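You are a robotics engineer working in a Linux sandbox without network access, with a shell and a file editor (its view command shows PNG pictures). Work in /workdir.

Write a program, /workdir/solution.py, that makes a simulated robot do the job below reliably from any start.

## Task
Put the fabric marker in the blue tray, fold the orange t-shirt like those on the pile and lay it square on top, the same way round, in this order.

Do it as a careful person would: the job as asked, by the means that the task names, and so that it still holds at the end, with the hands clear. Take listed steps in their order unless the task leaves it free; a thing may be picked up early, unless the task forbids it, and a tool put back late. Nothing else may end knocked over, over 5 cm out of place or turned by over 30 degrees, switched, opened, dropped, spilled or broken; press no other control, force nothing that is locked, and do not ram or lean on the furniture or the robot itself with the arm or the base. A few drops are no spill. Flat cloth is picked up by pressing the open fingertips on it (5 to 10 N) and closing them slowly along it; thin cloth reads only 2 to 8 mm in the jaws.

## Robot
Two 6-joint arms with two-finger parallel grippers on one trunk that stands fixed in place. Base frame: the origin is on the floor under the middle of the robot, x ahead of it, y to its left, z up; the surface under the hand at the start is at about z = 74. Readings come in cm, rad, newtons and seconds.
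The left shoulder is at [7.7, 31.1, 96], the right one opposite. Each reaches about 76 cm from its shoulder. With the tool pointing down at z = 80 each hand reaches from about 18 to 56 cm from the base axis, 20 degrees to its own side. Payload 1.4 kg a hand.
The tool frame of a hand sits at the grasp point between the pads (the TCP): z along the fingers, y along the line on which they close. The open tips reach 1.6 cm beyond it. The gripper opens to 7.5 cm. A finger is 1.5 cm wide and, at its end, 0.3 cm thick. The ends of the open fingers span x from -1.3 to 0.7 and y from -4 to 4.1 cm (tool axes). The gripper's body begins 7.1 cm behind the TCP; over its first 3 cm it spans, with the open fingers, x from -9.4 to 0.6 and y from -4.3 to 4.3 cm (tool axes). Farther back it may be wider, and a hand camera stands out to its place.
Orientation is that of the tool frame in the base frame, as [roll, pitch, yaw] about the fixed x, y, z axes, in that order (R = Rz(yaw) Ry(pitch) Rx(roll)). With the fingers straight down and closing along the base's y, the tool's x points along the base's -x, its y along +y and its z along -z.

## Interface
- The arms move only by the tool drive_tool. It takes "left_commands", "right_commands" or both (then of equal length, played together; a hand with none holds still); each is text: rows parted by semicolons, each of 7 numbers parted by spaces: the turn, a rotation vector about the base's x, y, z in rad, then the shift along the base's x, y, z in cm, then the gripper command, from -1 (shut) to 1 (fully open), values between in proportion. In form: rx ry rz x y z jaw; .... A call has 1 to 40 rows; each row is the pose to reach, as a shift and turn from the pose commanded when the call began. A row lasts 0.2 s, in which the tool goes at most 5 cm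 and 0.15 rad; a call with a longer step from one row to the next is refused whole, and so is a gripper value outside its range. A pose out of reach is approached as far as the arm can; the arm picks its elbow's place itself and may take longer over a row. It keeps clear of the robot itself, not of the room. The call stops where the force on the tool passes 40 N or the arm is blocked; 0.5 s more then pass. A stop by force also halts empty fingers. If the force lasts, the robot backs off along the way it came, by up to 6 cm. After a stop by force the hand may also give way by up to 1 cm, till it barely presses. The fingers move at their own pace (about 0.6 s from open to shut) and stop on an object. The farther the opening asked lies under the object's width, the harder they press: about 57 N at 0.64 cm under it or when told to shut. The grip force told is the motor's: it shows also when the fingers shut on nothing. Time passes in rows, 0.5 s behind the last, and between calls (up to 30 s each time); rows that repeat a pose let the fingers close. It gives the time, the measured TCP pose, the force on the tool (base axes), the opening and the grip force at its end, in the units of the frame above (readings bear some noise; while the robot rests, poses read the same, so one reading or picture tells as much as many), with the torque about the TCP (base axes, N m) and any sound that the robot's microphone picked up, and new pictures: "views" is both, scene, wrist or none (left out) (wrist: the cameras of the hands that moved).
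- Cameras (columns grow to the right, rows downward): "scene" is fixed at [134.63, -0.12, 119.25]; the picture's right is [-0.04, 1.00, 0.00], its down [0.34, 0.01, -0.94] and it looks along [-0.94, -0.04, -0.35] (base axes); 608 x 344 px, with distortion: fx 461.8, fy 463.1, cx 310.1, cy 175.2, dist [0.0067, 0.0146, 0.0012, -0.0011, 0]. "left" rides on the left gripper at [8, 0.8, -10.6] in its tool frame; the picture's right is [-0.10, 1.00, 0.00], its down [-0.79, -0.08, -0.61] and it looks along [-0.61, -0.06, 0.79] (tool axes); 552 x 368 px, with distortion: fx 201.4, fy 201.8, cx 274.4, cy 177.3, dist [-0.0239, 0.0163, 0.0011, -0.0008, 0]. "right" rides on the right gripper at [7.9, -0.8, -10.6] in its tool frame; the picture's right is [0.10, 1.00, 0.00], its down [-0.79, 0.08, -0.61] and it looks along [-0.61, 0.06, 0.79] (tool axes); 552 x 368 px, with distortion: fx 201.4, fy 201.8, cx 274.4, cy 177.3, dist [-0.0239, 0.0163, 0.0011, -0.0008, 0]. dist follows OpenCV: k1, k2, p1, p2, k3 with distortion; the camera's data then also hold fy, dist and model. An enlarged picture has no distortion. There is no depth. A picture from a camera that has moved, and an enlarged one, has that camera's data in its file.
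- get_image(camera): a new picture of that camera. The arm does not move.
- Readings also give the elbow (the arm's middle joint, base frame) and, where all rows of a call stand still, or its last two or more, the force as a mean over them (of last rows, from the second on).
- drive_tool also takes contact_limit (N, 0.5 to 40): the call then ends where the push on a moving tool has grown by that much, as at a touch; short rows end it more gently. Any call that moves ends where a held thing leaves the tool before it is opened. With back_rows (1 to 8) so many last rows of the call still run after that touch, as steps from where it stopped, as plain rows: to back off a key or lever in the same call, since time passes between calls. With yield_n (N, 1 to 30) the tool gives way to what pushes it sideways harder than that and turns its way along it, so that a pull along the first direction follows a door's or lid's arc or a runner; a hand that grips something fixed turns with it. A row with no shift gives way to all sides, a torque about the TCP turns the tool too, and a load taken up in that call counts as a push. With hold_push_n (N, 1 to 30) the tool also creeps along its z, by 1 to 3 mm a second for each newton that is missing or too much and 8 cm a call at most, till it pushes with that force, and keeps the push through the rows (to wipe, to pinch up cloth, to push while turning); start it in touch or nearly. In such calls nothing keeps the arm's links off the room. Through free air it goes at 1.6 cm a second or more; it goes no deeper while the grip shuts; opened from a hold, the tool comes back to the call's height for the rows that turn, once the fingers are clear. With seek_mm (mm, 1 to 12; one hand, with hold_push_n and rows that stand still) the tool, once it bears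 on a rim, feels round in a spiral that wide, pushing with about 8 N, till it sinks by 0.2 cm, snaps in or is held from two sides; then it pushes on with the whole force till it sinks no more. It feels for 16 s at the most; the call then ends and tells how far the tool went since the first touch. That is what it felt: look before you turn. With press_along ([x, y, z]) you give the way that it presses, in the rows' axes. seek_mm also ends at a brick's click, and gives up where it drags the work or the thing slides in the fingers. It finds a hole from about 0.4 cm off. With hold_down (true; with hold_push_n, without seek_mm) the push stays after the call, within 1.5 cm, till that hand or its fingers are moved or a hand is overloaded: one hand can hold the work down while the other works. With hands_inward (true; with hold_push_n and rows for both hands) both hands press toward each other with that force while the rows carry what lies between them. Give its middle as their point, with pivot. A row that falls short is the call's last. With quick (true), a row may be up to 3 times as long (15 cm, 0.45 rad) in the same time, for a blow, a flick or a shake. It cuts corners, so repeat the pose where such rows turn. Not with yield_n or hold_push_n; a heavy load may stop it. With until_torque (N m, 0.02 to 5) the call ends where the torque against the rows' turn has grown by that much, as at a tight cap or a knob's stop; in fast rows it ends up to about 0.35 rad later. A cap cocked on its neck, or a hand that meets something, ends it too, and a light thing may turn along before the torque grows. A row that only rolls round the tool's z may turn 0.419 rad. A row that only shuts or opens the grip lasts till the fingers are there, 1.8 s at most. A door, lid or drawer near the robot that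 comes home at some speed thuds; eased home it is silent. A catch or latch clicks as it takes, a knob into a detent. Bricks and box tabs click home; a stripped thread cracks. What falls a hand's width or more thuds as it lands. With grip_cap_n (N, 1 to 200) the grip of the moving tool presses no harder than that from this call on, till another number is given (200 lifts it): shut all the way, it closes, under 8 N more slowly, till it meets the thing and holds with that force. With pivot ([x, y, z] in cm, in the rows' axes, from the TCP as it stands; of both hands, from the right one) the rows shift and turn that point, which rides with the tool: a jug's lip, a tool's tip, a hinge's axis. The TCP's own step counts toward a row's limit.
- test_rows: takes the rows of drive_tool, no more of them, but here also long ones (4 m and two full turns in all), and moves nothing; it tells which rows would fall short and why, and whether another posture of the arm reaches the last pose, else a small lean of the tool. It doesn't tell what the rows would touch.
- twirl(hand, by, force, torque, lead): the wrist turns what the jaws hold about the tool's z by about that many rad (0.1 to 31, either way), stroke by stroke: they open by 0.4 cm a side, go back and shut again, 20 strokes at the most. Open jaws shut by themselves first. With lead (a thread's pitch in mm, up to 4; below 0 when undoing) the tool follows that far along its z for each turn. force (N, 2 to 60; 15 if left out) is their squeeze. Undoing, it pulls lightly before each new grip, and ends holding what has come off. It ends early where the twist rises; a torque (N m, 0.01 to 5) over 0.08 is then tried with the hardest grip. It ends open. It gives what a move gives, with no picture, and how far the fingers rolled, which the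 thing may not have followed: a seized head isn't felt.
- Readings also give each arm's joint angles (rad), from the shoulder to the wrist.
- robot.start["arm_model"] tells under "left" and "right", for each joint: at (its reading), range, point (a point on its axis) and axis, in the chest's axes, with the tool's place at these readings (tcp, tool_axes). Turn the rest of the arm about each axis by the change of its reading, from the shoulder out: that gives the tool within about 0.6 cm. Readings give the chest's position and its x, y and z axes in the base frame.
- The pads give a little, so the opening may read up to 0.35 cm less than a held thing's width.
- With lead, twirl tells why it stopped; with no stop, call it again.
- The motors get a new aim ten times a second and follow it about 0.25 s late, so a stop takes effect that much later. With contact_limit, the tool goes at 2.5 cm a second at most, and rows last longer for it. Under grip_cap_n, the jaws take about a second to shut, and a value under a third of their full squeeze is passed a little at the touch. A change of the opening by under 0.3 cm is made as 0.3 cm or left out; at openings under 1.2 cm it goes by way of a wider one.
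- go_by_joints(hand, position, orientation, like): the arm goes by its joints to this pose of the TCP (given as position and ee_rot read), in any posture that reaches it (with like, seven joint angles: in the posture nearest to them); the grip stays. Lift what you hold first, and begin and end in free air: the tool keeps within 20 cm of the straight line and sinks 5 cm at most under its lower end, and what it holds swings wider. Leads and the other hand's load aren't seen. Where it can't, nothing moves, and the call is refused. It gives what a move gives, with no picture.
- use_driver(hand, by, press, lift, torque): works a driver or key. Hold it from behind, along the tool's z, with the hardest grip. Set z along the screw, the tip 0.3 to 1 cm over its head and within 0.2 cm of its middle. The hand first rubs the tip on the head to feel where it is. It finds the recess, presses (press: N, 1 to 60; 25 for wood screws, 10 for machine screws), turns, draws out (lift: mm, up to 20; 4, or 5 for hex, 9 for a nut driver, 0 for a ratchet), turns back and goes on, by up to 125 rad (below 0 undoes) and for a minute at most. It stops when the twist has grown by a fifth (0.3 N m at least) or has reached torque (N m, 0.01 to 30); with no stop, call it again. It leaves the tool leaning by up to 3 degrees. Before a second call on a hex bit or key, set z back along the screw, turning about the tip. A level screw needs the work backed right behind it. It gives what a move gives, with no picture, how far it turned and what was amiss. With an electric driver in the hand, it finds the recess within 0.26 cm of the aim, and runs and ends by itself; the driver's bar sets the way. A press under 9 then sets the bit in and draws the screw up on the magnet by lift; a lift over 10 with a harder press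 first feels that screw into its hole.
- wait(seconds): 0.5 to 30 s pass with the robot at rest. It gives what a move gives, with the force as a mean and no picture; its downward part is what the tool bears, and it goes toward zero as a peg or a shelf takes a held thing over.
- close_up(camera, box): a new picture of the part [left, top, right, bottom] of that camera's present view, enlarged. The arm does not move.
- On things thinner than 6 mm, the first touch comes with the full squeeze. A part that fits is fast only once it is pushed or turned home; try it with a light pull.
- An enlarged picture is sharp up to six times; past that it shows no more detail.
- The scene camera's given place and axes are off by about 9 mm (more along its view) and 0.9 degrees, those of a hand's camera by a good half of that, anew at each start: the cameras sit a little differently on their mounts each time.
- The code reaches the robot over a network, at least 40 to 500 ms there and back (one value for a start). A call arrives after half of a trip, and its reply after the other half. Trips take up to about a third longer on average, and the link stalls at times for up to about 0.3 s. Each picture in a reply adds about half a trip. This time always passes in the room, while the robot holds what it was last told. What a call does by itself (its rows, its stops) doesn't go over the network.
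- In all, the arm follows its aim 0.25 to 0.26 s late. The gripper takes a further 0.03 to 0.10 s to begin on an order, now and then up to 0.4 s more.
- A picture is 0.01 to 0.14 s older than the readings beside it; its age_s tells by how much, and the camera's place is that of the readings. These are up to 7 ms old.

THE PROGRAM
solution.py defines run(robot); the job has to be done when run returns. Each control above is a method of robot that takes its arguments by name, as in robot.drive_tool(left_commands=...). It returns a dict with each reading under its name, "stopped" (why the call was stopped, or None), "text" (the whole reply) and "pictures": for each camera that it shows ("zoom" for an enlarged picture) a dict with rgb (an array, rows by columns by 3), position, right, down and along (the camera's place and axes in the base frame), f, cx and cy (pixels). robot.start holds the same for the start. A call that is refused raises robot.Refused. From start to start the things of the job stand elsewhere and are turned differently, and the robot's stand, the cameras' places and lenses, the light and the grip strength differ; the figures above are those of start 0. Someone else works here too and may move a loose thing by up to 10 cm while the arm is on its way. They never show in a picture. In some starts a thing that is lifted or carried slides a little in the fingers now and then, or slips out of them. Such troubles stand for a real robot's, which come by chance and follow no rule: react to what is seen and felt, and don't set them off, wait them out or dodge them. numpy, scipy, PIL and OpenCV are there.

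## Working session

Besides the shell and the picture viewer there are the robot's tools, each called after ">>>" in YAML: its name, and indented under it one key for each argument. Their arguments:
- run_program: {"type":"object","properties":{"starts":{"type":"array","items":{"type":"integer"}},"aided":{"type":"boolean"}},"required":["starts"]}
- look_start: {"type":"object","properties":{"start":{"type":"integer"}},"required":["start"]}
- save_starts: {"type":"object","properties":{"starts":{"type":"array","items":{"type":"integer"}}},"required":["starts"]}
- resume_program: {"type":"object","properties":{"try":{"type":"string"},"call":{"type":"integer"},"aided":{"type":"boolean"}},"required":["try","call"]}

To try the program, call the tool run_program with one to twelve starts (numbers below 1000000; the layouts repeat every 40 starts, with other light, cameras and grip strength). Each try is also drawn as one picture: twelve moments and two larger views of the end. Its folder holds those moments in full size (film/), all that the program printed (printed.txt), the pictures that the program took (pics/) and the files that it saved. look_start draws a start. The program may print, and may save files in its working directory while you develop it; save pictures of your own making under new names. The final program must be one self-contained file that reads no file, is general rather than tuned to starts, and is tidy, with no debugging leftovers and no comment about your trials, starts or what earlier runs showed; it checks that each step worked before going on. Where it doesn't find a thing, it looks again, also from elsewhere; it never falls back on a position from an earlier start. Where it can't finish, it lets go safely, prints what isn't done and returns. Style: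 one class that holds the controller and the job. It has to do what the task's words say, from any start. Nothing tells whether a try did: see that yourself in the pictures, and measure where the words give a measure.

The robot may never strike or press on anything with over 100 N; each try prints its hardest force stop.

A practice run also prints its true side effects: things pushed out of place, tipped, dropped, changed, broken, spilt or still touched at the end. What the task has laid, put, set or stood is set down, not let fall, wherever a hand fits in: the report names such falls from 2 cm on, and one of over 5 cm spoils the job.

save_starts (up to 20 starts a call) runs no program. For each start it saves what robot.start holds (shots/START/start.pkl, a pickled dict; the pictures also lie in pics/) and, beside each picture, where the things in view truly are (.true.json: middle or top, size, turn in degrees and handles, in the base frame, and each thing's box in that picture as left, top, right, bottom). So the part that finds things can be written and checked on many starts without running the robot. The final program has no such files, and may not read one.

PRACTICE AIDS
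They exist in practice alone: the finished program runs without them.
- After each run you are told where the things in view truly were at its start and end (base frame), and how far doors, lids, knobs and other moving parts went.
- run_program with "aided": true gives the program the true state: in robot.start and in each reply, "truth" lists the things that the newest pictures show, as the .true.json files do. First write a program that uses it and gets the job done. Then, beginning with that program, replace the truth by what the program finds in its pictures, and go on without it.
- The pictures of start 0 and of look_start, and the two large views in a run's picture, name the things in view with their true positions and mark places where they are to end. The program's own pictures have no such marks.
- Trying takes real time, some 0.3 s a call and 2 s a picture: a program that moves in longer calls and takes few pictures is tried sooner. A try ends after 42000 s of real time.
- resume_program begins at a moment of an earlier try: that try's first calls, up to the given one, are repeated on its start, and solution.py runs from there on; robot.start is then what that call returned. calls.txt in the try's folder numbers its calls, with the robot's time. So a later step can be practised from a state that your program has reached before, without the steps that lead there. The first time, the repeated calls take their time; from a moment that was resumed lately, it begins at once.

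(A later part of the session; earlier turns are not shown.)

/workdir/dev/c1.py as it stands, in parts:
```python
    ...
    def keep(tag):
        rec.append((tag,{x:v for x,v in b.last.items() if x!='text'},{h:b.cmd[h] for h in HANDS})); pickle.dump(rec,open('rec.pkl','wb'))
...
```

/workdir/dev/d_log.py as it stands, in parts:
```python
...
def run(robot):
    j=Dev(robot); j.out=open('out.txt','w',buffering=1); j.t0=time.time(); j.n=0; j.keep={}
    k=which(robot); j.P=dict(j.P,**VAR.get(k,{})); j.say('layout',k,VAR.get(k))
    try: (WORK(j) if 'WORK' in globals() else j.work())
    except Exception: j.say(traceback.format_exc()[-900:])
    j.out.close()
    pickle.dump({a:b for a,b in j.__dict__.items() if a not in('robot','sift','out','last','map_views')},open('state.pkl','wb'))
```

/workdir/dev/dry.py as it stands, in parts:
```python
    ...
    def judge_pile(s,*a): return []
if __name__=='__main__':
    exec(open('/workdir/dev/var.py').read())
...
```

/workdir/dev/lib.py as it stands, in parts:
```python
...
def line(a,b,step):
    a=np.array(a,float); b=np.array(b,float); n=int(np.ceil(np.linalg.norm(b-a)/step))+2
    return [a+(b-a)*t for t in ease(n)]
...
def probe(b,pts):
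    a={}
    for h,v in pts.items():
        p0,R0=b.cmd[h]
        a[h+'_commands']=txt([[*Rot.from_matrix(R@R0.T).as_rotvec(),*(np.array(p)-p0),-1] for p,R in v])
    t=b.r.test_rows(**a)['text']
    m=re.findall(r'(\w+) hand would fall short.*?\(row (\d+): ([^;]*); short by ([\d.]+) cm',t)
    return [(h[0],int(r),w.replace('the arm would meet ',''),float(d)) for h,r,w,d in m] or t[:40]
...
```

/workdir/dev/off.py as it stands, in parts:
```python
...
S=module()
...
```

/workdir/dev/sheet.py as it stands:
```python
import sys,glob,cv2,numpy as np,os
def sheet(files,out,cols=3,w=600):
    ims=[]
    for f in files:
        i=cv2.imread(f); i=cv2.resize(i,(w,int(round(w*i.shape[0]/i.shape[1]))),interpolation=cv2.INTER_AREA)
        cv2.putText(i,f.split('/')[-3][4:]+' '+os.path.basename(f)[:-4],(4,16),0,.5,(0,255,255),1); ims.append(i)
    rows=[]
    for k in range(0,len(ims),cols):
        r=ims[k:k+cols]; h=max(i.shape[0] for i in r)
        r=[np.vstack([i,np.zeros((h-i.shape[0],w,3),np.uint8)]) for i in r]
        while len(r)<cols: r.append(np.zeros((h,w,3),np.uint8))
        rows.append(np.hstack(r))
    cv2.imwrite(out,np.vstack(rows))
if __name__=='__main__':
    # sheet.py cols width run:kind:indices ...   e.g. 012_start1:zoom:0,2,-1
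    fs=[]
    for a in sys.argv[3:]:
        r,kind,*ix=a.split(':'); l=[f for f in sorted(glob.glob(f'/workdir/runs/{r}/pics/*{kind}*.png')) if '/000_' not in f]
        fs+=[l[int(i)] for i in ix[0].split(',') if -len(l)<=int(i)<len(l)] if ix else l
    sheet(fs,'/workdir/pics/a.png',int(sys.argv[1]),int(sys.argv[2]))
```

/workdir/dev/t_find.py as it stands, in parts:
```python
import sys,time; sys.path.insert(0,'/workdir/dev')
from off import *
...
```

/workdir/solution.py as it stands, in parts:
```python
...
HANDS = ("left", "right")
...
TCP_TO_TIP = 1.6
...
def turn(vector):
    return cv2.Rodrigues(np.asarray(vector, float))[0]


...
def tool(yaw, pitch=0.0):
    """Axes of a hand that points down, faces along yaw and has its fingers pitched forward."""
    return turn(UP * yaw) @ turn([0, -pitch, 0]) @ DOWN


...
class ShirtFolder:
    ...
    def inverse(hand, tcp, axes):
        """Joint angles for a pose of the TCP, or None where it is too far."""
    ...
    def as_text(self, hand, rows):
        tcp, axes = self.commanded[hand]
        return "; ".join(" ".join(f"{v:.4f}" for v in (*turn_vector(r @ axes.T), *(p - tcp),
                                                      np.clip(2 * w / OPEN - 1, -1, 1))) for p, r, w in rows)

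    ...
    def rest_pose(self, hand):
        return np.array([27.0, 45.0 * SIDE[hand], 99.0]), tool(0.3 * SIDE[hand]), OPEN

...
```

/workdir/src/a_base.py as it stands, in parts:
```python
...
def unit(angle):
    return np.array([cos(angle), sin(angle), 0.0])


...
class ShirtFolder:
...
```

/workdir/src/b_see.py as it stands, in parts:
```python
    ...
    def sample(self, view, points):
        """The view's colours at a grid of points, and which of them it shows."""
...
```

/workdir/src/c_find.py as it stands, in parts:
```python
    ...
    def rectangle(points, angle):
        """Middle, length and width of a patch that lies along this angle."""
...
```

```bash
cd /workdir; for k in 0 2 3 6 7 8 10 11; do echo "== $k"; grep -v '^  File\|^    \|^Trace' runs/016_start$k/out.txt | tail -7 | cut -c1-330; done
```

```text
== 0
  > marker {'middle': [63.29, -37.03, 74.4], 'angle': 1.86, 'score': 0.87}
fold_sides:987 t=92.4 real=324 | l [61. 10.1 84.2] d[ 0.3 -0.3 0.7] a3 w3.20 Fz1 | r [24.8 -2.9 82.5] d[-0.2 -0. 0. ] a1 w3.20 Fz1
fold_sides:993 t=96.0 real=338 | l [60.7 10.3 77.3] d[0. 0. 0.] a0 w3.20 Fz0 | r [21.4 8.1 76.6] d[0. 0. 0.] a0 w3.20 Fz0 STOP None..None['left row 6 (row 6: the arm would meet the other arm; short by 0.5 cm and 0.0 rad)']
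fold_sides:993 t=97.1 real=341 | l [60.7 10.3 77.3] d[0. 0. 0.] a0 w3.20 Fz0 | r [21.2 7.8 76.3] d[0. 0. 0.] a0 w3.20 Fz0 STOP None..None['left row 1 (row 1: the arm would meet the other arm; short by 1.2 cm and 0.017 rad)']
obals() else j.work())
<run_path>.Failed: an arm did not get through (out of reach)

== 2
pinch:961 t=95.2 real=784 | l [58.5 10.5 74.5] d[-0.7 0.1 -2.4] a1 w3.89 Fz6 | r [19.4 7.4 75.2] d[-0.3 -0.4 -1.7] a1 w3.91 Fz2
pinch:950 t=96.5 real=844 | l [58.5 10.7 74.5] d[-0.7 0.2 -2. ] a2 w4.58 Fz9 | r [19.4 7.3 75.1] d[-0.3 -0.5 -1.4] a0 w4.59 Fz5
pinch:955 t=98.4 real=930 | l [58.6 10.7 74.3] d[0. 0. 0.] a0 w4.56 Fz13 | r [19.6 7.4 75. ] d[0. 0. 0.] a0 w4.61 Fz9 STOP None..None["rightrow 6 (row 6: the arm would meet the robot's body; short by 0.5 cm and 0.017 rad)"]
pinch:958 t=99.2 real=967 | l [58.9 10.6 74.7] d[0. 0. 0.] a0 w4.59 Fz2 | r [19.2 7.1 75.3] d[0. 0. 0.] a0 w4.61 Fz3 STOP stopped in row 1 (left hand): the arm wa..stopped in row 1 (left hand): the arm was blocked (arm near the other arm); the commanded pose is now the measured one[]
pinch:958 t=100.0 real=997 | l [58.9 10.6 74.7] d[0. 0. 0.] a0 w4.59 Fz3 | r [19.3 7.1 75.3] d[0. 0. 0.] a0 w4.61 Fz3 STOP None..None['rightrow 1 (row 1: the arm would meet the other arm; short by 1.0 cm and 0.035 rad)']
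<run_path>.Failed: an arm did not get through (out of reach)

== 3
  > marker {'middle': [24.49, 24.95, 74.0], 'angle': 4.41, 'score': 0.91}
  > hold right [1.27 0.4  0.  ]
  > hold right [1.27 0.4  0.  ]
pick_marker:853 t=57.7 real=197 | r [23.5 22.4 82.5] d[0. 0. 0.] a0 w7.50 Fz1 STOP None..None["rightrow 20 (row 20: the arm would meet the robot's body; short by 0.6 cm and 0.0 rad)"]
pick_marker:853 t=58.7 real=201 | r [23.4 22.4 82.4] d[0. 0. 0.] a0 w7.50 Fz1 STOP None..None["rightrow 1 (row 1: the arm would meet the robot's body; short by 1.5 cm and 0.017 rad)"]
<run_path>.Failed: an arm did not get through (out of reach)

== 6
pinch:961 t=104.6 real=1063 | l [58.5 11.1 74.8] d[-0.3 0.2 -2.2] a1 w4.56 Fz5 | r [19.3 7.8 75.4] d[-0.1 -0.3 -1.5] a0 w4.59 Fz2
pinch:950 t=105.9 real=1106 | l [58.4 11.2 74.7] d[-0.3 0.3 -1.8] a1 w5.24 Fz9 | r [19.2 7.8 75.2] d[-0.1 -0.4 -1.2] a0 w5.30 Fz6
pinch:955 t=107.9 real=1173 | l [58.4 11. 74.5] d[0. 0. 0.] a0 w5.24 Fz13 | r [19.3 7.9 75.1] d[0. 0. 0.] a0 w5.27 Fz10 STOP None..None["rightrow 6 (row 6: the arm would meet the robot's body; short by 0.6 cm and 0.017 rad)"]
pinch:958 t=108.8 real=1203 | l [58.5 11. 74.5] d[0. 0. 0.] a0 w5.24 Fz12 | r [19.2 7.9 75.2] d[0. 0. 0.] a0 w5.27 Fz10 STOP None..None["rightrow 1 (row 1: the arm would meet the robot's body; short by 0.3 cm and 0.0 rad)"]
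pinch:958 t=109.7 real=1230 | l [58.5 10.9 74.6] d[0. 0. 0.] a0 w5.24 Fz11 | r [19.3 7.9 75.2] d[0. 0. 0.] a0 w5.27 Fz9 STOP None..None["rightrow 1 (row 1: the arm would meet the robot's body; short by 0.5 cm and 0.017 rad)"]
<run_path>.Failed: an arm did not get through (out of reach)

== 7
pinch:961 t=120.2 real=1130 | l [58.1 10.8 74.7] d[-0.4 0.2 -2.3] a1 w4.60 Fz5 | r [18.5 7.2 75.3] d[-0.4 -0.5 -1.7] a1 w4.60 Fz-1
pinch:950 t=121.8 real=1179 | l [57.9 10.9 74.5] d[-0.6 0.3 -2. ] a2 w5.29 Fz10 | r [18.4 7.1 75. ] d[-0.5 -0.6 -1.4] a1 w5.30 Fz2
pinch:955 t=124.2 real=1249 | l [57.9 10.7 74.2] d[0. 0. 0.] a0 w5.28 Fz16 | r [19.2 7.8 74.8] d[0. 0. 0.] a0 w5.30 Fz7 STOP None..None["rightrow 7 (row 7: the arm would meet the robot's body; short by 1.0 cm and 0.017 rad)"]
pinch:958 t=125.3 real=1283 | l [58. 10.7 74.2] d[-0.5 0.2 -0.8] a1 w5.28 Fz15 | r [18.9 7.8 74.9] d[-0. 0.2 -0.2] a0 w5.30 Fz6
pinch:961 t=126.9 real=1336 | l [58. 10.8 74.5] d[-0.5 0.2 -2.4] a1 w5.30 Fz7 | r [18.8 7.3 75.2] d[-0.2 -0.3 -1.7] a1 w5.30 Fz-0
<run_path>.Failed: the cloth could not be pinched

== 8
pinch:961 t=87.2 real=473 | l [58.8 10.6 74.8] d[-0.7 0.3 -2.2] a1 w3.19 Fz4 | r [19.9 7.7 75.5] d[ 0. 0. -1.5] a0 w3.19 Fz4
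pinch:950 t=88.5 real=548 | l [58.7 10.6 74.7] d[-0.8 0.3 -1.7] a2 w3.89 Fz5 | r [19.8 7.7 75.4] d[-0.1 0. -1.1] a1 w3.89 Fz7
pinch:955 t=90.2 real=651 | l [58.7 10.7 74.6] d[0. 0. 0.] a0 w3.89 Fz9 | r [19.9 7.7 75.3] d[0. 0. 0.] a0 w3.89 Fz8 STOP None..None["rightrow 5 (row 5: the arm would meet the robot's body; short by 0.4 cm and 0.0 rad)"]
pinch:958 t=91.0 real=697 | l [59.1 10.5 74.6] d[0. 0. 0.] a0 w3.89 Fz8 | r [19.9 7.7 75.3] d[0. 0. 0.] a0 w3.89 Fz8 STOP None..None["rightrow 1 (row 1: the arm would meet the robot's body; short by 1.1 cm and 0.017 rad)"]
pinch:958 t=91.8 real=740 | l [59.2 10.5 74.6] d[0. 0. 0.] a0 w3.89 Fz8 | r [19.9 7.7 75.3] d[0. 0. 0.] a0 w3.89 Fz9 STOP None..None["rightrow 1 (row 1: the arm would meet the robot's body; short by 1.0 cm and 0.017 rad)"]
<run_path>.Failed: an arm did not get through (out of reach)

== 10
pinch:961 t=116.5 real=616 | l [58.6 10.9 74.6] d[-0.6 0.3 -2.3] a2 w3.20 Fz4 | r [19.7 7.5 75.3] d[-0.2 -0.3 -1.7] a0 w3.20 Fz1
pinch:950 t=118.0 real=700 | l [58.6 10.9 74.6] d[-0.7 0.3 -1.9] a1 w3.92 Fz4 | r [19.7 7.6 75.1] d[-0.2 -0.2 -1.4] a0 w3.89 Fz7
pinch:955 t=120.3 real=812 | l [58.5 10.9 74.4] d[0. 0. 0.] a0 w3.92 Fz10 | r [19.8 7.6 75. ] d[0. 0. 0.] a0 w3.89 Fz10 STOP None..None["rightrow 6 (row 6: the arm would meet the robot's body; short by 0.4 cm and 0.0 rad)"]
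pinch:958 t=121.3 real=860 | l [58.7 10.8 74.4] d[0. 0. 0.] a0 w3.92 Fz10 | r [19.8 7.6 75. ] d[0. 0. 0.] a0 w3.89 Fz9 STOP None..None["rightrow 1 (row 1: the arm would meet the robot's body; short by 0.3 cm and 0.0 rad)"]
pinch:958 t=122.4 real=907 | l [58.8 10.7 74.5] d[0. 0. 0.] a0 w3.92 Fz9 | r [19.8 7.6 75. ] d[0. 0. 0.] a0 w3.89 Fz10 STOP None..None["rightrow 1 (row 1: the arm would meet the robot's body; short by 0.3 cm and 0.0 rad)"]
<run_path>.Failed: an arm did not get through (out of reach)

== 11
fold_sides:993 t=103.9 real=332 | l [59.4 10.7 76.7] d[-0. -0.1 0.2] a0 w3.17 Fz0 | r [20.1 7.8 76.4] d[-0.2 -0.1 -0. ] a1 w3.15 Fz0
pinch:950 t=105.0 real=334 | l [59.4 10.6 76.6] d[-0.1 -0.1 0.1] a0 w3.17 Fz1 | r [20.1 7.8 76.4] d[-0.2 -0.1 -0. ] a1 w3.15 Fz-0
pinch:955 t=109.0 real=526 | l [59.5 10.9 74.4] d[0. 0. 0.] a0 w0.29 Fz10 | r [20.6 8.3 75.4] d[0. 0. 0.] a0 w0.50 Fz11 STOP None..None["rightrow 15 (row 15: the arm would meet the robot's body; short by 0.4 cm and 0.0 rad)"]
pinch:958 t=110.7 real=631 | l [59.5 10.8 74.5] d[0. 0. 0.] a0 w3.19 Fz9 | r [20.6 8.3 75.4] d[0. 0. 0.] a0 w3.19 Fz11 STOP None..None["rightrow 1 (row 1: the arm would meet the robot's body; short by 0.4 cm and 0.017 rad)"]
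pinch:958 t=111.9 real=691 | l [59.2 11. 74.6] d[0. 0. 0.] a0 w3.19 Fz5 | r [20.6 8.3 75.4] d[0. 0. 0.] a0 w3.19 Fz11 STOP None..None["rightrow 1 (row 1: the arm would meet the robot's body; short by 0.5 cm and 0.017 rad)"]
<run_path>.Failed: an arm did not get through (out of reach)
```

```bash
cd /workdir && for k in 1 4 5 9; do echo "== $k"; grep -A30 '> shirt.*width' runs/016_start$k/out.txt | grep -v look_at_pile | cut -c1-260; done; python3 dev/sheet.py 4 480 016_start1:zoom:-5,-3,-2,-1 016_start4:zoom:-5,-3,-2,-1 016_start5:zoom:-5,-3,-2,-1 016_start9:zoom:-5,-3,-2,-1; sed -n '/def spheres/,/^def /p' dev/lib.py
```

```text
== 1
  > shirt {'hem': [26.95, -10.46, 74.45], 'angle': 0.74, 'length': 43.86, 'width': 18.24, 'likeness': 0.8399999737739563, 'off_middle': -0.25}
  > edges [(2, -8.8, 9.9), (10, -9.0, 8.2), (21, -9.0, 9.1), (30, -8.7, 9.0), (38, -8.1, 8.4)]
fold_onto_pile:1058 t=125.4 real=1117 | l [37.3 10. 82.8] d[ 0. 0.2 -0.1] a1 w4.58 Fz1 | r [48. -2.1 82.9] d[-0.1 -0. -0. ] a4 w4.58 Fz0
pinch:950 t=126.6 real=1126 | l [38.6 8.3 76.9] d[ 0. -0. 0.] a0 w4.58 Fz-0 | r [46.5 -0.7 77.1] d[-0.2 -0. 0.2] a0 w4.58 Fz-1
pinch:955 t=131.0 real=1268 | l [38.2 8.4 74.6] d[-0.4 0.1 0.1] a0 w0.49 Fz13 | r [46.7 -0.4 74.7] d[0. 0.2 0.2] a0 w0.56 Fz11
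pinch:958 t=132.2 real=1314 | l [38.3 8.5 75.3] d[-0.3 0.2 -0.2] a0 w0.49 Fz0 | r [46.7 -0.4 75.4] d[ 0. 0.3 -0.1] a1 w0.56 Fz0
fold_onto_pile:1063 t=135.3 real=1425 | l [38.5 8.4 99.1] d[-0. 0. -0.2] a0 w0.49 Fz-0 | r [46.7 -0.8 98.4] d[-0.1 -0.1 -0.9] a19 w0.56 Fz2
fold_onto_pile:1067 t=139.9 real=1582 | l [ 43.2 -29.5 102.3] d[-0. -0. -0.8] a31 w0.45 Fz-1 | r [ 42.7 -41.7 102.7] d[-0.4 0.1 -0.4] a18 w0.56 Fz-1
fold_onto_pile:1069 t=143.9 real=1753 | l [ 21.4 -29.7 83.1] d[ 1.1 -0.6 1.3] a3 w0.45 Fz2 | r [ 18.1 -40.8 81.9] d[-2.1 0.7 0.1] a28 w0.53 Fz1
let_go:973 t=146.0 real=1837 | l [ 21.2 -29.1 90.3] d[ 0.2 0. -0.5] a0 w2.13 Fz-1 | r [ 18.8 -40.9 91.3] d[-1.9 0.5 0.5] a28 w2.24 Fz-1
== 4
  > shirt {'hem': [27.22, -11.0, 74.45], 'angle': 0.74, 'length': 43.7, 'width': 17.85, 'likeness': 0.8199999928474426, 'off_middle': 0.25}
  > edges [(2, -8.1, 9.6), (10, -8.5, 7.8), (21, -8.8, 8.9), (30, -8.6, 8.8), (38, -8.8, 8.9)]
fold_onto_pile:1058 t=113.5 real=1207 | l [37.5 8.9 82.8] d[-0.2 0. -0.1] a0 w5.57 Fz1 | r [48.2 -2.6 83.3] d[ 0.2 -0.2 0.4] a5 w5.61 Fz0
pinch:950 t=114.8 real=1211 | l [39.1 7.2 77.2] d[ 0.1 -0.2 0.3] a0 w5.57 Fz2 | r [46.7 -1. 76.8] d[ 0. -0.1 -0.1] a0 w5.61 Fz-0
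pinch:955 t=124.7 real=1575 | l [39.1 7. 75. ] d[ 0. -0.4 0.5] a2 w0.62 Fz15 | r [46.8 -0.7 74.8] d[0.1 0.2 0.3] a0 w0.51 Fz12
pinch:958 t=125.9 real=1630 | l [38.8 7.3 75.5] d[-0.2 -0.1 0. ] a1 w0.53 Fz1 | r [46.5 -0.8 75.7] d[-0.1 0.1 0.2] a0 w0.48 Fz-1
fold_onto_pile:1063 t=128.9 real=1729 | l [39. 7.6 98.9] d[ 0.1 0. -0.3] a1 w0.53 Fz-1 | r [46.6 -1.3 98.5] d[-0.2 -0.2 -0.7] a19 w0.48 Fz0
fold_onto_pile:1067 t=133.2 real=1869 | l [ 41.4 -30.9 103.1] d[-0. 0.3 0.1] a33 w0.48 Fz1 | r [ 41.1 -42.8 102.6] d[-0.3 0. -0.4] a20 w0.46 Fz-1
fold_onto_pile:1069 t=136.9 real=1986 | l [ 20.1 -31.7 84. ] d[0. 0. 0.] a0 w0.48 Fz1 | r [ 17.4 -42.3 84.3] d[0. 0. 0.] a0 w0.44 Fz-0 STOP None..None["rightrow 13 (row 13: the arm would meet the robot's body; short by 1.0 cm and 0.017 rad)"]
fold_onto_pile:1069 t=137.9 real=2015 | l [ 19.6 -31.6 83.7] d[0. 0. 0.] a0 w0.48 Fz2 | r [ 17.4 -42.3 84.3] d[0. 0. 0.] a0 w0.44 Fz1 STOP None..None["rightrow 1 (row 1: the arm would meet the robot's body; short by 1.0 cm and 0.035 rad)"]
let_go:973 t=140.3 real=2075 | l [ 19.3 -31.1 92.1] d[-0.9 0.5 -0.6] a2 w2.20 Fz0 | r [ 17.5 -42. 93.2] d[-0.4 0.3 -0.1] a10 w2.24 Fz-0
== 5
  > shirt {'hem': [27.46, -10.58, 74.45], 'angle': 0.74, 'length': 43.58, 'width': 18.9, 'likeness': 0.8500000238418579, 'off_middle': 0.5}
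  > edges [(2, -8.8, 10.9), (10, -9.3, 9.1), (21, -9.3, 9.6), (30, -9.1, 9.3), (38, -8.7, 9.2)]
fold_onto_pile:1058 t=123.8 real=1366 | l [37.7 9.4 82.7] d[-0.2 0.1 -0.2] a0 w5.57 Fz1 | r [48.1 -1.7 83.5] d[0.1 0.1 0.6] a6 w5.59 Fz1
pinch:950 t=125.1 real=1370 | l [39.3 7.8 76.9] d[ 0.1 0. -0. ] a0 w5.57 Fz1 | r [46.6 -0.3 77.1] d[-0. 0. 0.2] a0 w5.59 Fz-1
pinch:955 t=144.3 real=1924 | l [38.8 7.8 74.5] d[-0.5 -0. -0. ] a0 w0.66 Fz13 | r [46.5 -0.3 74.6] d[-0.1 -0. 0.1] a0 w0.49 Fz12
pinch:958 t=145.4 real=1960 | l [38.8 7.7 75.2] d[-0.5 -0.1 -0.3] a0 w0.64 Fz-1 | r [46.1 -0.4 74.8] d[-0.5 -0.1 -0.7] a2 w0.49 Fz0
fold_onto_pile:1063 t=148.4 real=2032 | l [39.2 7.6 99. ] d[-0.2 -0.1 -0.2] a0 w0.64 Fz-3 | r [46.3 -0.4 98.1] d[-0.2 -0.3 -1.1] a19 w0.48 Fz0
fold_onto_pile:1067 t=152.7 real=2146 | l [ 43.7 -27.3 102.6] d[-0.3 0.2 -0.3] a29 w0.62 Fz-1 | r [ 43.2 -38. 102.8] d[-0.2 0.1 -0.2] a18 w0.46 Fz0
fold_onto_pile:1069 t=156.8 real=2268 | l [ 22.1 -26.6 82.4] d[ 1. -0.5 0.6] a2 w0.62 Fz2 | r [ 20.1 -36.6 81.9] d[-0.4 0.1 0.1] a11 w0.45 Fz3
let_go:973 t=159.2 real=2322 | l [ 21.8 -26.1 90.5] d[ 0.2 -0. -0.3] a0 w2.23 Fz-1 | r [ 20.3 -36.4 90.9] d[-0.7 0.3 0.1] a11 w2.16 Fz-1
== 9
  > shirt {'hem': [27.25, -10.77, 74.45], 'angle': 0.76, 'length': 44.05, 'width': 18.26, 'likeness': 0.800000011920929, 'off_middle': 0.0}
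  > edges [(2, -9.2, 9.9), (10, -9.0, 8.7), (21, -8.9, 9.2), (30, -8.8, 8.7), (38, -8.8, 8.7)]
fold_onto_pile:1058 t=122.2 real=1366 | l [37.5 9.3 82.6] d[-0.2 0.1 -0.3] a1 w5.60 Fz0 | r [47.2 -1. 82.8] d[-0.2 0. -0.1] a6 w5.56 Fz0
pinch:950 t=123.6 real=1369 | l [39. 7.6 76.9] d[-0.2 -0.1 -0. ] a0 w5.60 Fz1 | r [46.3 0.7 77.5] d[0.3 0.3 0.6] a3 w5.56 Fz0
pinch:955 t=127.6 real=1481 | l [39.1 7.6 74.7] d[-0. -0.1 0.1] a0 w0.80 Fz12 | r [46. 0.5 74.9] d[-0. 0.1 0.3] a1 w0.80 Fz15
pinch:958 t=128.7 real=1522 | l [39.6 7.6 75.5] d[ 0.4 -0.1 0. ] a1 w0.77 Fz-2 | r [45.9 0.6 75.1] d[-0.1 0.2 -0.4] a2 w0.77 Fz0
fold_onto_pile:1063 t=131.8 real=1623 | l [39. 7.7 99.2] d[-0. -0. -0.2] a0 w0.77 Fz-1 | r [45.5 0.2 97.8] d[-0.7 -0.1 -1.7] a21 w0.73 Fz-0
fold_onto_pile:1067 t=136.2 real=1765 | l [ 43.9 -26.8 103.3] d[-0.1 -0.1 0.1] a25 w0.77 Fz-2 | r [ 44.5 -36.8 102.9] d[-0.4 0.3 -0.3] a23 w0.73 Fz1
fold_onto_pile:1069 t=140.4 real=1921 | l [ 21.8 -29.1 82.4] d[0. 0. 0.] a0 w0.77 Fz4 | r [ 20.2 -38.5 81.7] d[0. 0. 0.] a0 w0.73 Fz2 STOP None..None["left row 15 (row 15: the arm would meet the robot's body; short by 0.8 cm and 0.0 rad)"]
let_go:973 t=142.7 real=1996 | l [ 21.5 -28.3 89.6] d[-0.9 0.8 -1.9] a3 w2.17 Fz-1 | r [ 20.3 -38.6 90.7] d[-0.5 -0.2 -0.1] a2 w2.24 Fz-1
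def spheres(h,p,R):
    q=ik(h,p,R); p=np.asarray(p,float); u=np.array([np.cos(q[0]),np.sin(q[0]),0]); Z=np.array([0,0,1.])
    B=np.array([*AXIS[h],96.]); S=B+2*u; up=np.pi/2-q[1]; E=S+26.4*(np.cos(up)*u+np.sin(up)*Z)
    fo=up-q[2]; f=np.cos(fo)*u+np.sin(fo)*Z; g=-np.sin(fo)*u+np.cos(fo)*Z; J=E+24.5*f+6*g
    W=p-R@np.array([4.4,0,16.63]); dn=(W-J)/7.4; ax=np.cross(dn,np.cross(Z,u)); ax=ax*np.sign(ax@(u*(-dn[2])+Z*(dn@u)))
    out=[]
    def cap(a,b,r,n): out.extend([*(a+(b-a)*t),r] for t in np.linspace(0,1,n))
    cap(B-Z*9,B,4.5,3); cap(S,E,4,10); cap(E,E+6*g+4*f,4,3); cap(E+6*g+4*f,J,3.3,8); cap(J,W+ax*6,3.3,4); cap(W,W+ax*7,3.2,3)
    T=lambda x,y,z:p+R@np.array([x,y,z])
    cap(W,T(-4.4,0,-9),3.3,4)
    for x in (-.9,-4.4,-7.9): cap(T(x,-3.6,-8.3),T(x,3.6,-8.3),1.7,4)
    cap(T(0,0,1),T(-2,0,-6),1.5,3); cap(T(0,0,-11),T(8.5,0,-11),.8,5); cap(T(8.5,0,-11),T(9,0,-11.5),1.8,2)
    return np.array(out)
def clearance(L,R):
```

View /workdir/pics/a.png

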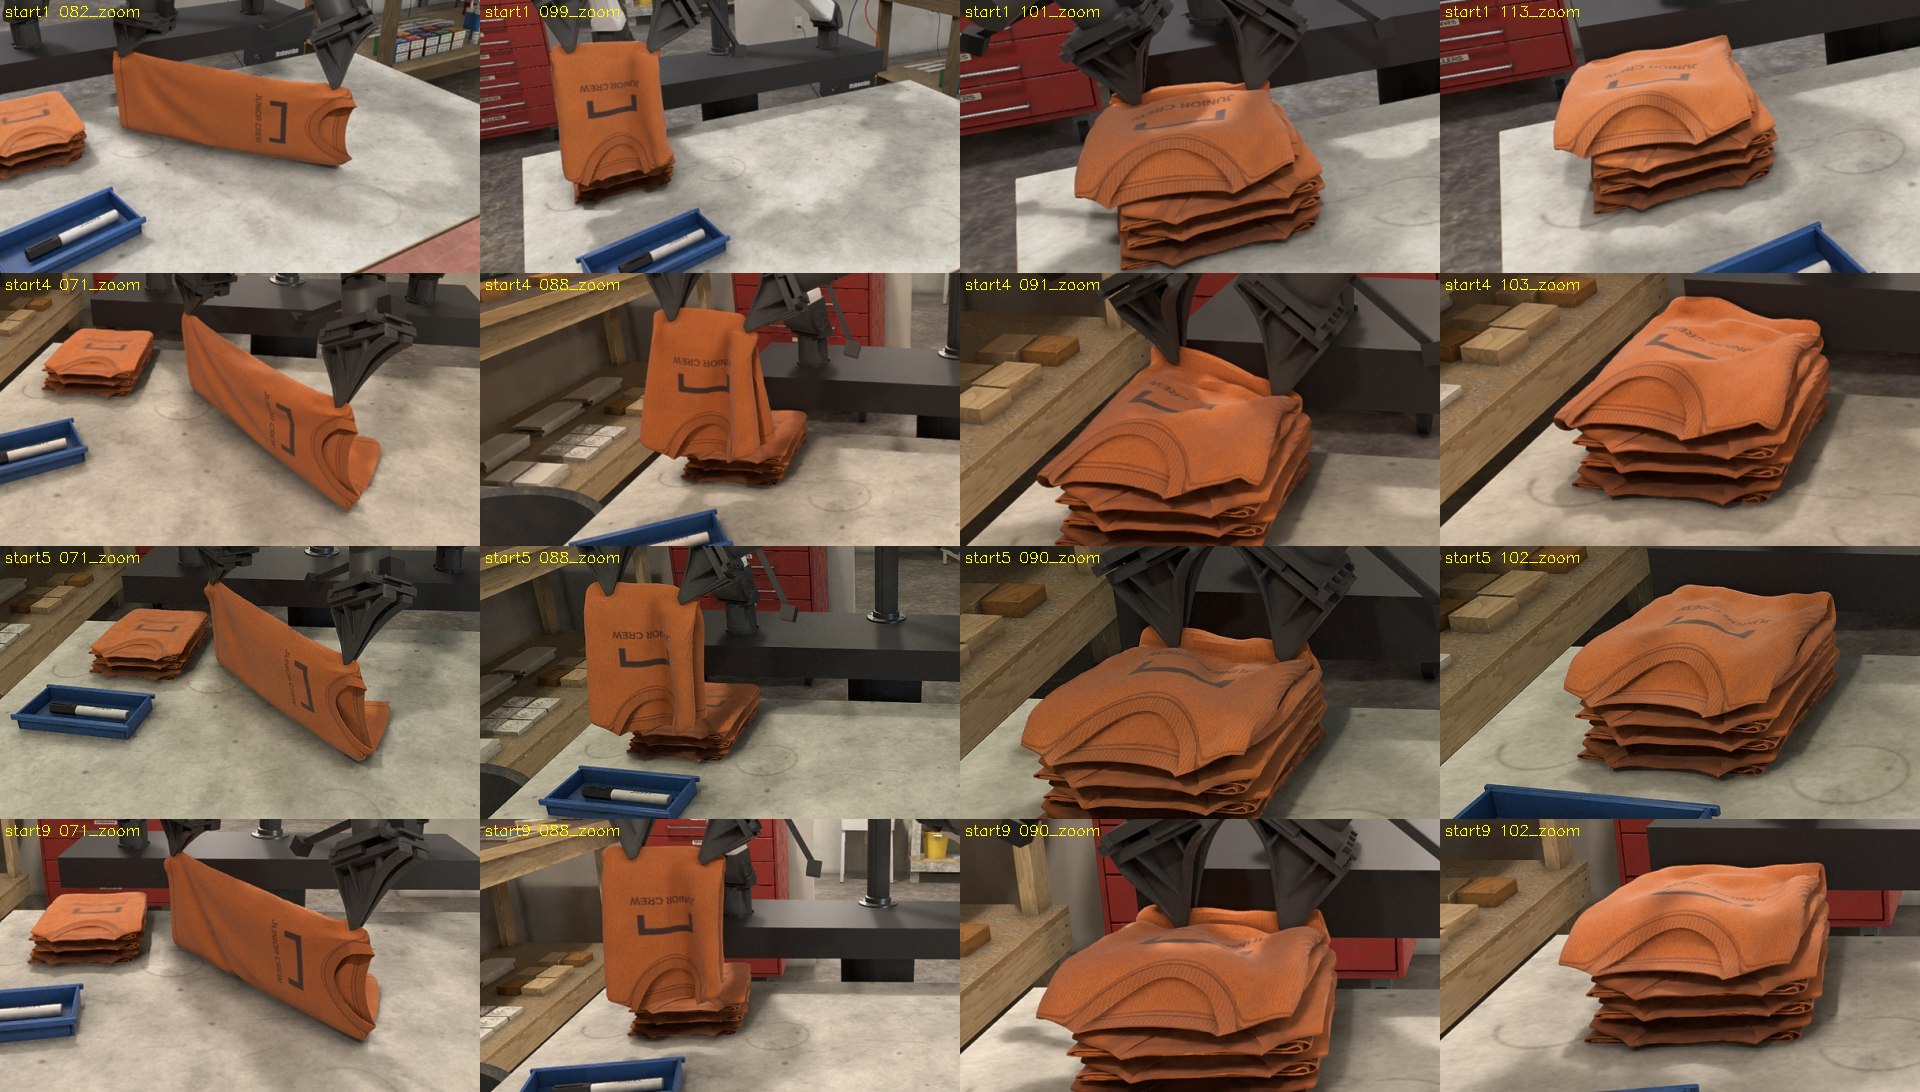

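```bash
cd /workdir && cat dev/off.py | head -30; cat > dev/hang.py <<'E'
"""hang.py run... : hanging shirt rectified, and final top view with the pile's outline"""
import sys,pickle,cv2,numpy as np,re; sys.path.insert(0,'/workdir/dev')
from off import S
def load(r):
    j=S.ShirtFolder.__new__(S.ShirtFolder); j.__dict__.update(pickle.load(open(f'/workdir/runs/{r}/state.pkl','rb'))); return j
def plane(j,v,o,a,b,ra,rb,sc):
    A,B=np.meshgrid(np.arange(*ra,1/sc),np.arange(*rb,1/sc),indexing='ij'); return j.sample(v,o+A[...,None]*a+B[...,None]*b)[0].astype(np.uint8)
if __name__=='__main__':
  rows=[]
  for r in sys.argv[1:]:
    j=load(r); p=j.pile; t=S.unit(p['angle']); n=S.unit(p['angle']+np.pi/2); sc=11; Z=j.keep['zooms']
    im=plane(j,Z[-3],p['middle']+t*(p['length']/2+.9+j.P['start']),-S.UP,n,(-28,4),(-16,16),sc)
    for y in(-9.45,0,9.45): cv2.line(im,(int((16+y)*sc),0),(int((16+y)*sc),400),(0,255,0),1)
    cv2.line(im,(0,28*sc),(400,28*sc),(0,255,0),1)
    ims=[im]
    for v in j.keep['final']:
        im=plane(j,v,p['middle']+S.UP*1.2+t*.5,t,n,(-16,16),(-16,16),sc); cv2.rectangle(im,(int((16-9.45)*sc),int((16-11.45)*sc)),(int((16+9.45)*sc),int((16+11.45)*sc)),(0,255,0),1); ims.append(im)
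    im=np.hstack(ims); cv2.putText(im,r,(4,16),0,.5,(255,255,0),1); rows.append(im)
  cv2.imwrite('/workdir/pics/a.png',np.vstack(rows)[...,::-1])
E
python3 dev/hang.py 016_start1 016_start4 016_start5 016_start9
```

```text
"""offline helpers: rebuild a survey from a run's raw.pkl"""
import sys,pickle,cv2,numpy as np,json,glob,types,os
np.set_printoptions(precision=2,suppress=True,linewidth=200)
def module():
    m=types.ModuleType('S'); src=''.join(open(f).read() for f in sorted(glob.glob('/workdir/src/*.py'))); exec(compile(src,'S','exec'),m.__dict__); return m
S=module()
class R: pass
def truth(k):
    o={}
    for f in glob.glob(f'/workdir/shots/{k%40}/pics/*.true.json'):
        d=json.load(open(f)); d=d if isinstance(d,list) else d.get('things',d)
        for t in d: o.setdefault(t['name'],[]).append(t)
    return o
def survey(k,run='014',fresh=False):
    r=R(); r.start=pickle.load(open(f'/workdir/shots/{k%40}/start.pkl','rb')); j=S.ShirtFolder(r)
    c=f'/tmp/sv_{run}_{k}.pkl'
    if os.path.exists(c) and not fresh:
        d,v=pickle.load(open(c,'rb')); j.__dict__.update(d); return j,v
    v,_,_=pickle.load(open(f'/workdir/runs/{run}_start{k}/raw.pkl','rb'))
    for h in S.HANDS: j.find_fingers(h,[x for x in v if x['camera']==h])
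    j.make_map(v); pickle.dump(({a:b for a,b in j.__dict__.items() if a not in('robot','sift')},v),open(c,'wb')); return j,v
KS=[40,43,46,49,52,55,58,61,64,67,70,73]
def show(ims,cols,out='/workdir/pics/a.png'):
    ims=[np.clip(i,0,255).astype(np.uint8) for i in ims]; ims=[np.dstack([i]*3) if i.ndim==2 else i for i in ims]
    h=max(i.shape[0] for i in ims); w=max(i.shape[1] for i in ims)
    ims=[np.pad(i,((0,h-i.shape[0]+2),(0,w-i.shape[1]+2),(0,0))) for i in ims]
    while len(ims)%cols: ims.append(ims[0]*0)
    cv2.imwrite(out,np.vstack([np.hstack(ims[i:i+cols]) for i in range(0,len(ims),cols)])[:,:,::-1])
```

View /workdir/pics/a.png

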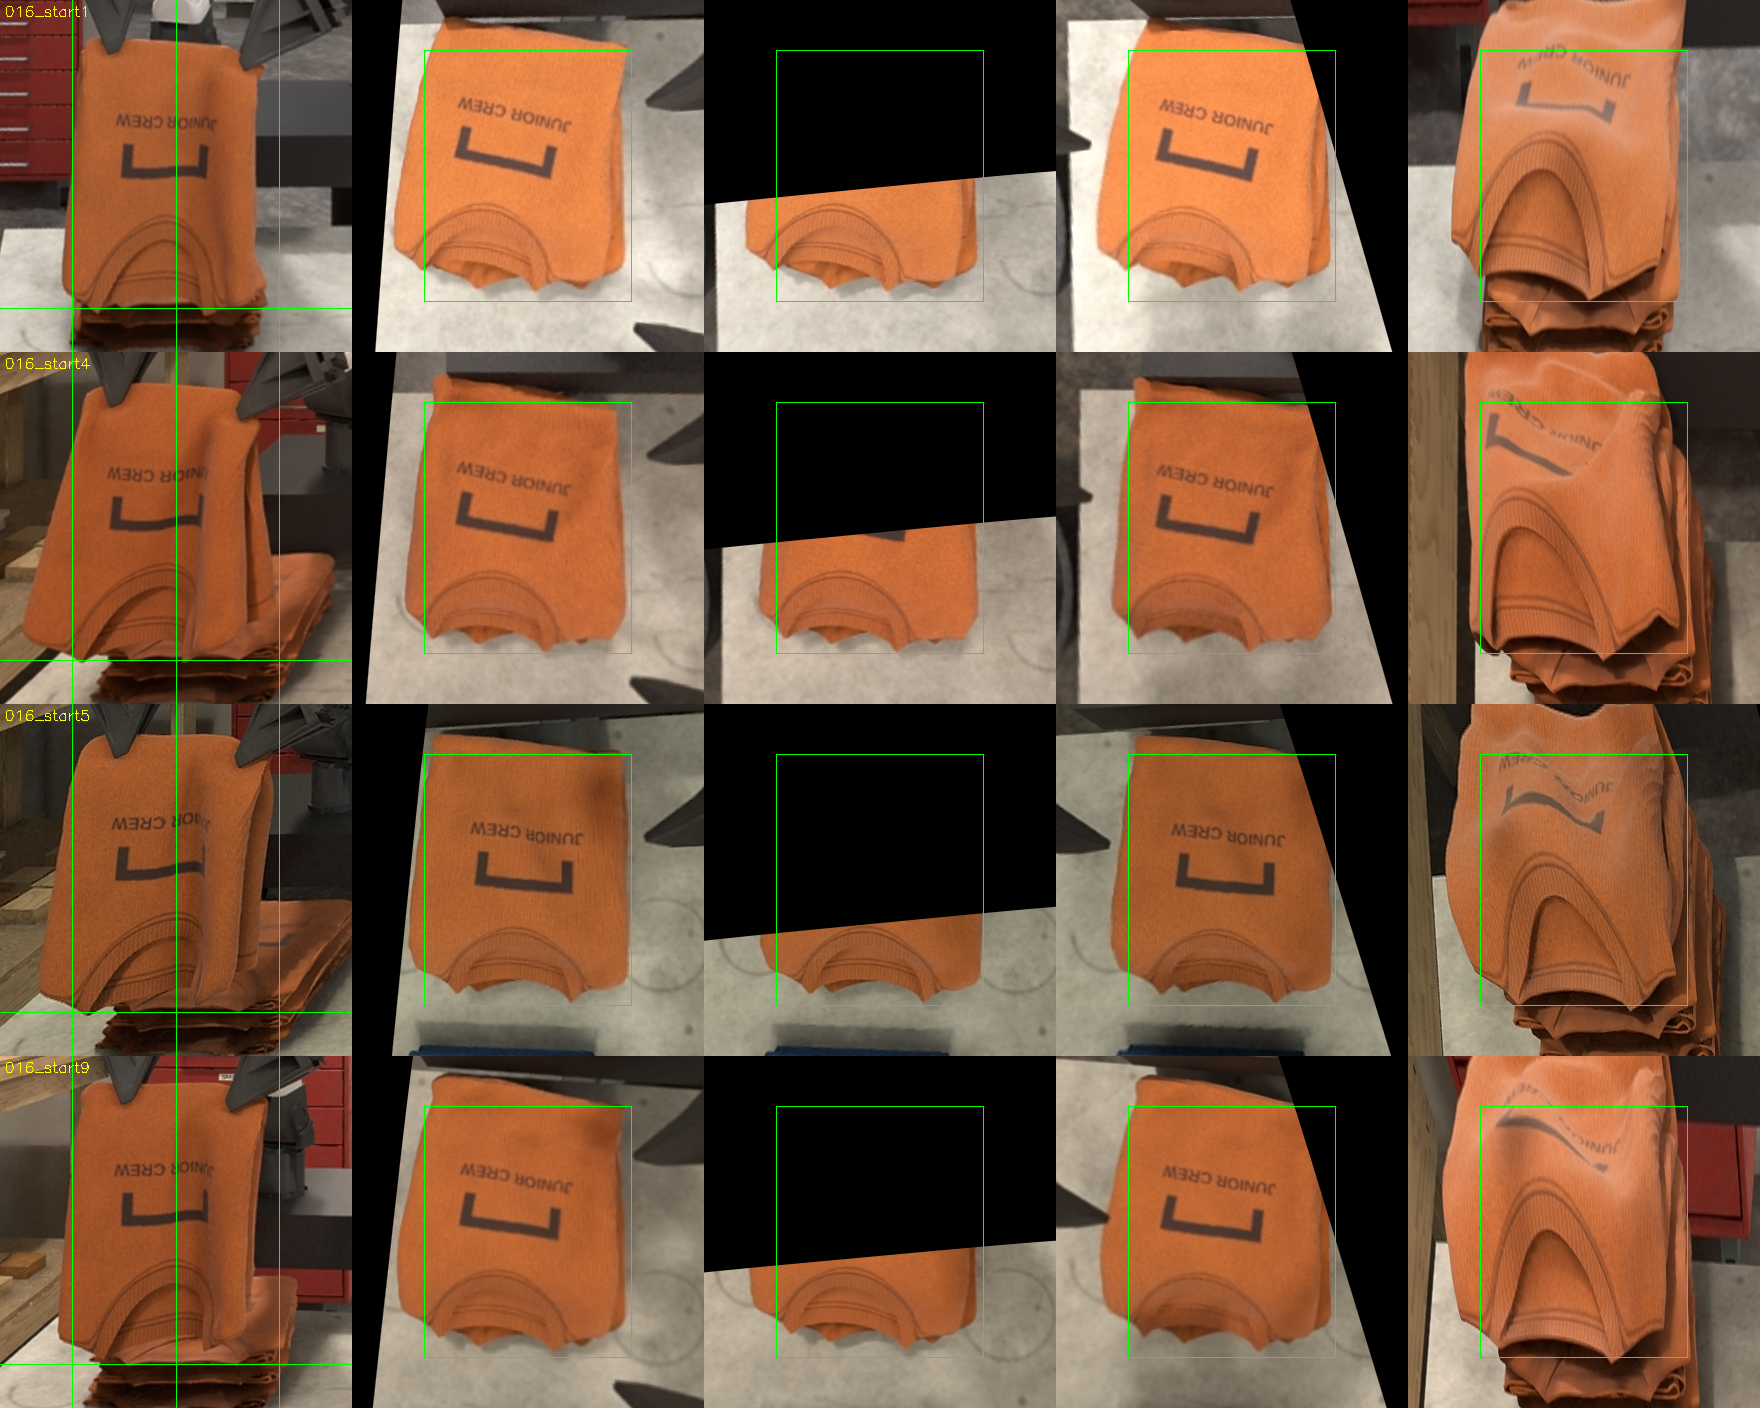

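```bash
cd /workdir && cat > dev/probe.py <<'E'

import pickle,re,time
def run(robot):
    j=ShirtFolder(robot); rng=np.random.default_rng(int(abs(robot.start['left_position'][0])*1000)); U=rng.uniform; out=[]; log=open('out.txt','w',buffering=1)
    rest={h:j.rest_pose(h)[:2] for h in HANDS}
    j.rest(*HANDS)
    def ax(yaw,pitch,roll=0): return turn(unit(yaw)*roll)@tool(yaw,pitch)
    def ask(fam,f,ts):
        rows={h:[] for h in HANDS}
        for t in ts:
            P=dict(rest,**f(t))
            for h in HANDS: rows[h].append((np.array(P[h][0],float)-P[h][1][:,2]*TCP_TO_TIP,P[h][1],3.2))
        for h in HANDS:
            for p,R,_ in rows[h]:
                q=j.inverse(h,p,R)
                if q is None or min(2.05-q[1],q[2]-.4,3-q[2],1.53-abs(q[3]),1.53-abs(q[4]),2.02-abs(q[5]))<0.01: return False
        try: r=robot.test_rows(**{h+'_commands':j.as_text(h,rows[h]) for h in HANDS})
        except robot.Refused as e: print('refused',e,file=log); return True
        if len(out)<8: print(fam,{k:str(v)[:900] for k,v in r.items()},file=log)
        out.append((fam,rows,r['text'])); return True
    L=np.linspace
    def A():
        y,z,R=U(5,11),U(72,80),ax(U(-.5,.9),U(-.7,-.1),U(-.35,.35)); return ask('A',lambda t:{'right':((t,y,z),R)},L(27,13,36))
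    def B():
        y,z,R=U(12,28),U(74,88),ax(U(.9,1.6),U(.2,.8),U(-.3,.3)); return ask('B',lambda t:{'right':((t,y,z),R)},L(28,14,36))
    def C():
        y,z,R=U(-45,-35),U(80,88),ax(U(.7,1.6),U(.1,.7),U(-.5,.3)); return ask('C',lambda t:{'right':((t,y,z),R)},L(26,14,31))
    def D():
        y,z,R=U(-32,-24),U(80,88),ax(U(-1.8,-1.1),U(.7,1.2),U(-.4,.4)); return ask('D',lambda t:{'left':((t,y,z),R),'right':((30,-62,95),tool(-.9,.1))},L(27,14,33))
    def E():
        l=((U(56,62),U(8,13),U(72,80)),ax(U(-.5,.4),U(.3,.75),U(-.3,.3))); x,z,R=U(20,26),U(73,80),ax(U(-.4,.8),U(-.65,-.25),U(-.3,.3))
        return ask('E',lambda t:{'left':l,'right':((x,t,z),R)},L(-3,16,39))
    def F():
        k=rng.integers(3); m,a=[(np.array([43,4,U(72,82)]),U(.6,.85)),(np.array([U(19,30),U(-38,-32),U(81,96)]),U(-.1,.1)),(np.array([U(35,45),U(-38,0),U(95,104)]),U(-.1,.6))][k]
        Rl,Rr=ax(a-pi/2+U(-.1,.4),U(*[(.4,.75),(.7,1.2),(.9,1.4)][k]),U(-.2,.2)),ax(a+pi/2+U(-.7,.1),U(.1,.7),U(-.3,.3)); n=unit(a+pi/2)
        return ask('F',lambda t:{'left':(m+n*t/2,Rl),'right':(m-n*t/2,Rr)},L(20,1,39))
    t0=time.time()
    for i in range(130):
        for f in (A,B,C,D,E,E,F,F):
            for _ in range(60):
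                if f(): break
        if time.time()-t0>700: break
    pickle.dump(out,open('probe.pkl','wb'))
E
cat src/*.py dev/probe.py > solution.py
```

```text
(no output)
```

>>> run_program:
  starts: [0]

```text
start 0: the program ran to its end; ended at 143 s after 441 calls; force stops 0; side effects: none; picture: runs/017_start0/film.png
truly, at the start (base frame, cm): fabric marker middle [50.5, 30.7, 74.8], turned 8.0 degrees; blue tray top [63.6, -37.5, 74.4], turned -72.0 degrees; orange t-shirt middle [42.8, 1.0, 74.2], its own corners (two of the hem, then the upper outer ends) [[18.5, 16.0, 74.2], [20.9, -17.2, 74.2], [56.0, -23.3, 74.3], [52.5, 27.0, 74.3]], the middle of its top edge [63.1, 2.5, 74.2], 100% lying open; folded orange t-shirt middle [30.0, -32.4, 79.2], turned -89.0 degrees; folded orange t-shirt middle [30.1, -32.3, 77.1], turned -88.0 degrees; folded orange t-shirt middle [30.6, -33.0, 75.0], turned -90.0 degrees
truly, at the end (base frame, cm): fabric marker middle [50.5, 30.7, 74.8], turned 8.0 degrees; blue tray top [63.6, -37.5, 74.4], turned -72.0 degrees; orange t-shirt middle [42.8, 1.0, 74.2], its own corners (two of the hem, then the upper outer ends) [[18.5, 16.0, 74.2], [20.9, -17.2, 74.2], [56.0, -23.3, 74.3], [52.5, 27.0, 74.3]], the middle of its top edge [63.1, 2.5, 74.2], 100% lying open; folded orange t-shirt middle [30.0, -32.4, 79.2], turned -89.0 degrees; folded orange t-shirt middle [30.1, -32.3, 77.1], turned -88.0 degrees; folded orange t-shirt middle [30.6, -33.0, 75.0], turned -90.0 degrees
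```

```bash
cd /workdir; head -c 2500 runs/017_start0/out.txt; python3 - <<'E'
import pickle,collections,re
d=pickle.load(open('/workdir/runs/017_start0/probe.pkl','rb')); print(len(d),collections.Counter(x[0] for x in d))
print(collections.Counter((x[0],m) for x in d for m in set(re.findall(r'the arm would [a-z\' ]+|out of reach|beyond[a-z ]+',x[2]))))
print(d[4][2][:1500])
E
```

```text
A {'stopped': 'None', 'text': "right hand would fall short: row 24, 25, 26, 27, 28, 29, 30, 31, 32, 33, 34, 35, 36 (row 24: the arm would meet the robot's body; short by 0.6 cm and 0.0 rad; no clear posture reaches the last pose from here)", 'right hand would fall short': "row 24, 25, 26, 27, 28, 29, 30, 31, 32, 33, 34, 35, 36 (row 24: the arm would meet the robot's body; short by 0.6 cm and 0.0 rad; no clear posture reaches the last pose from here)", 'pictures': '{}'}
B {'stopped': 'None', 'text': "right hand would fall short: row 17, 18, 19, 20, 21, 22, 23, 24, 25, 26, 27, 28, 29, 30, 31, 32, 33, 34, 35, 36 (row 17: the arm would meet the robot's body; short by 0.6 cm and 0.0 rad; no clear posture reaches the last pose from here)", 'right hand would fall short': "row 17, 18, 19, 20, 21, 22, 23, 24, 25, 26, 27, 28, 29, 30, 31, 32, 33, 34, 35, 36 (row 17: the arm would meet the robot's body; short by 0.6 cm and 0.0 rad; no clear posture reaches the last pose from here)", 'pictures': '{}'}
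C {'stopped': 'None', 'text': "right hand would fall short: row 16, 17, 18, 19, 20, 21, 22, 23, 24, 25, 26, 27, 28, 29, 30, 31 (row 16: the arm would meet the robot's body; short by 0.4 cm and 0.0 rad; no clear posture reaches the last pose from here)", 'right hand would fall short': "row 16, 17, 18, 19, 20, 21, 22, 23, 24, 25, 26, 27, 28, 29, 30, 31 (row 16: the arm would meet the robot's body; short by 0.4 cm and 0.0 rad; no clear posture reaches the last pose from here)", 'pictures': '{}'}
D {'stopped': 'None', 'text': 'left hand would fall short: row 18, 19, 20, 21, 22, 23, 24, 25, 26, 27, 28, 29, 30, 31, 32, 33 (row 18: the arm would meet the other arm; short by 0.7 cm and 0.0 rad; no clear posture reaches the last pose from here)', 'left hand would fall short': 'row 18, 19, 20, 21, 22, 23, 24, 25, 26, 27, 28, 29, 30, 31, 32, 33 (row 18: the arm would meet the other arm; short by 0.7 cm and 0.0 rad; no clear posture reaches the last pose from here)', 'pictures': '{}'}
E {'stopped': 'None', 'text': 'every row is in reach', 'every row is in reach': '', 'pictures': '{}'}
E {'stopped': 'None', 'text': 'every row is in reach', 'every row is in reach': '', 'pictures': '{}'}
F {'stopped': 'None', 'text': 'every row is in reach', 'every row is in reach': '', 'pictures': '{}'}
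F {'stopped': 'None', 'text': 'every row is in reach', 'every row is in reach': '', 'pictures': '{}'}
440 Counter({'E': 110, 'F': 110, 'A': 55, 'B': 55, 'C': 55, 'D': 55})
Counter({('A', "the arm would meet the robot's body"): 55, ('C', "the arm would meet the robot's body"): 51, ('D', "the arm would meet the robot's body"): 46, ('B', "the arm would meet the robot's body"): 45, ('E', 'the arm would meet the other arm'): 19, ('D', 'the arm would meet the other arm'): 8, ('F', "the arm would meet the robot's body"): 4, ('B', 'the arm would meet the other arm'): 3})
every row is in reach
```

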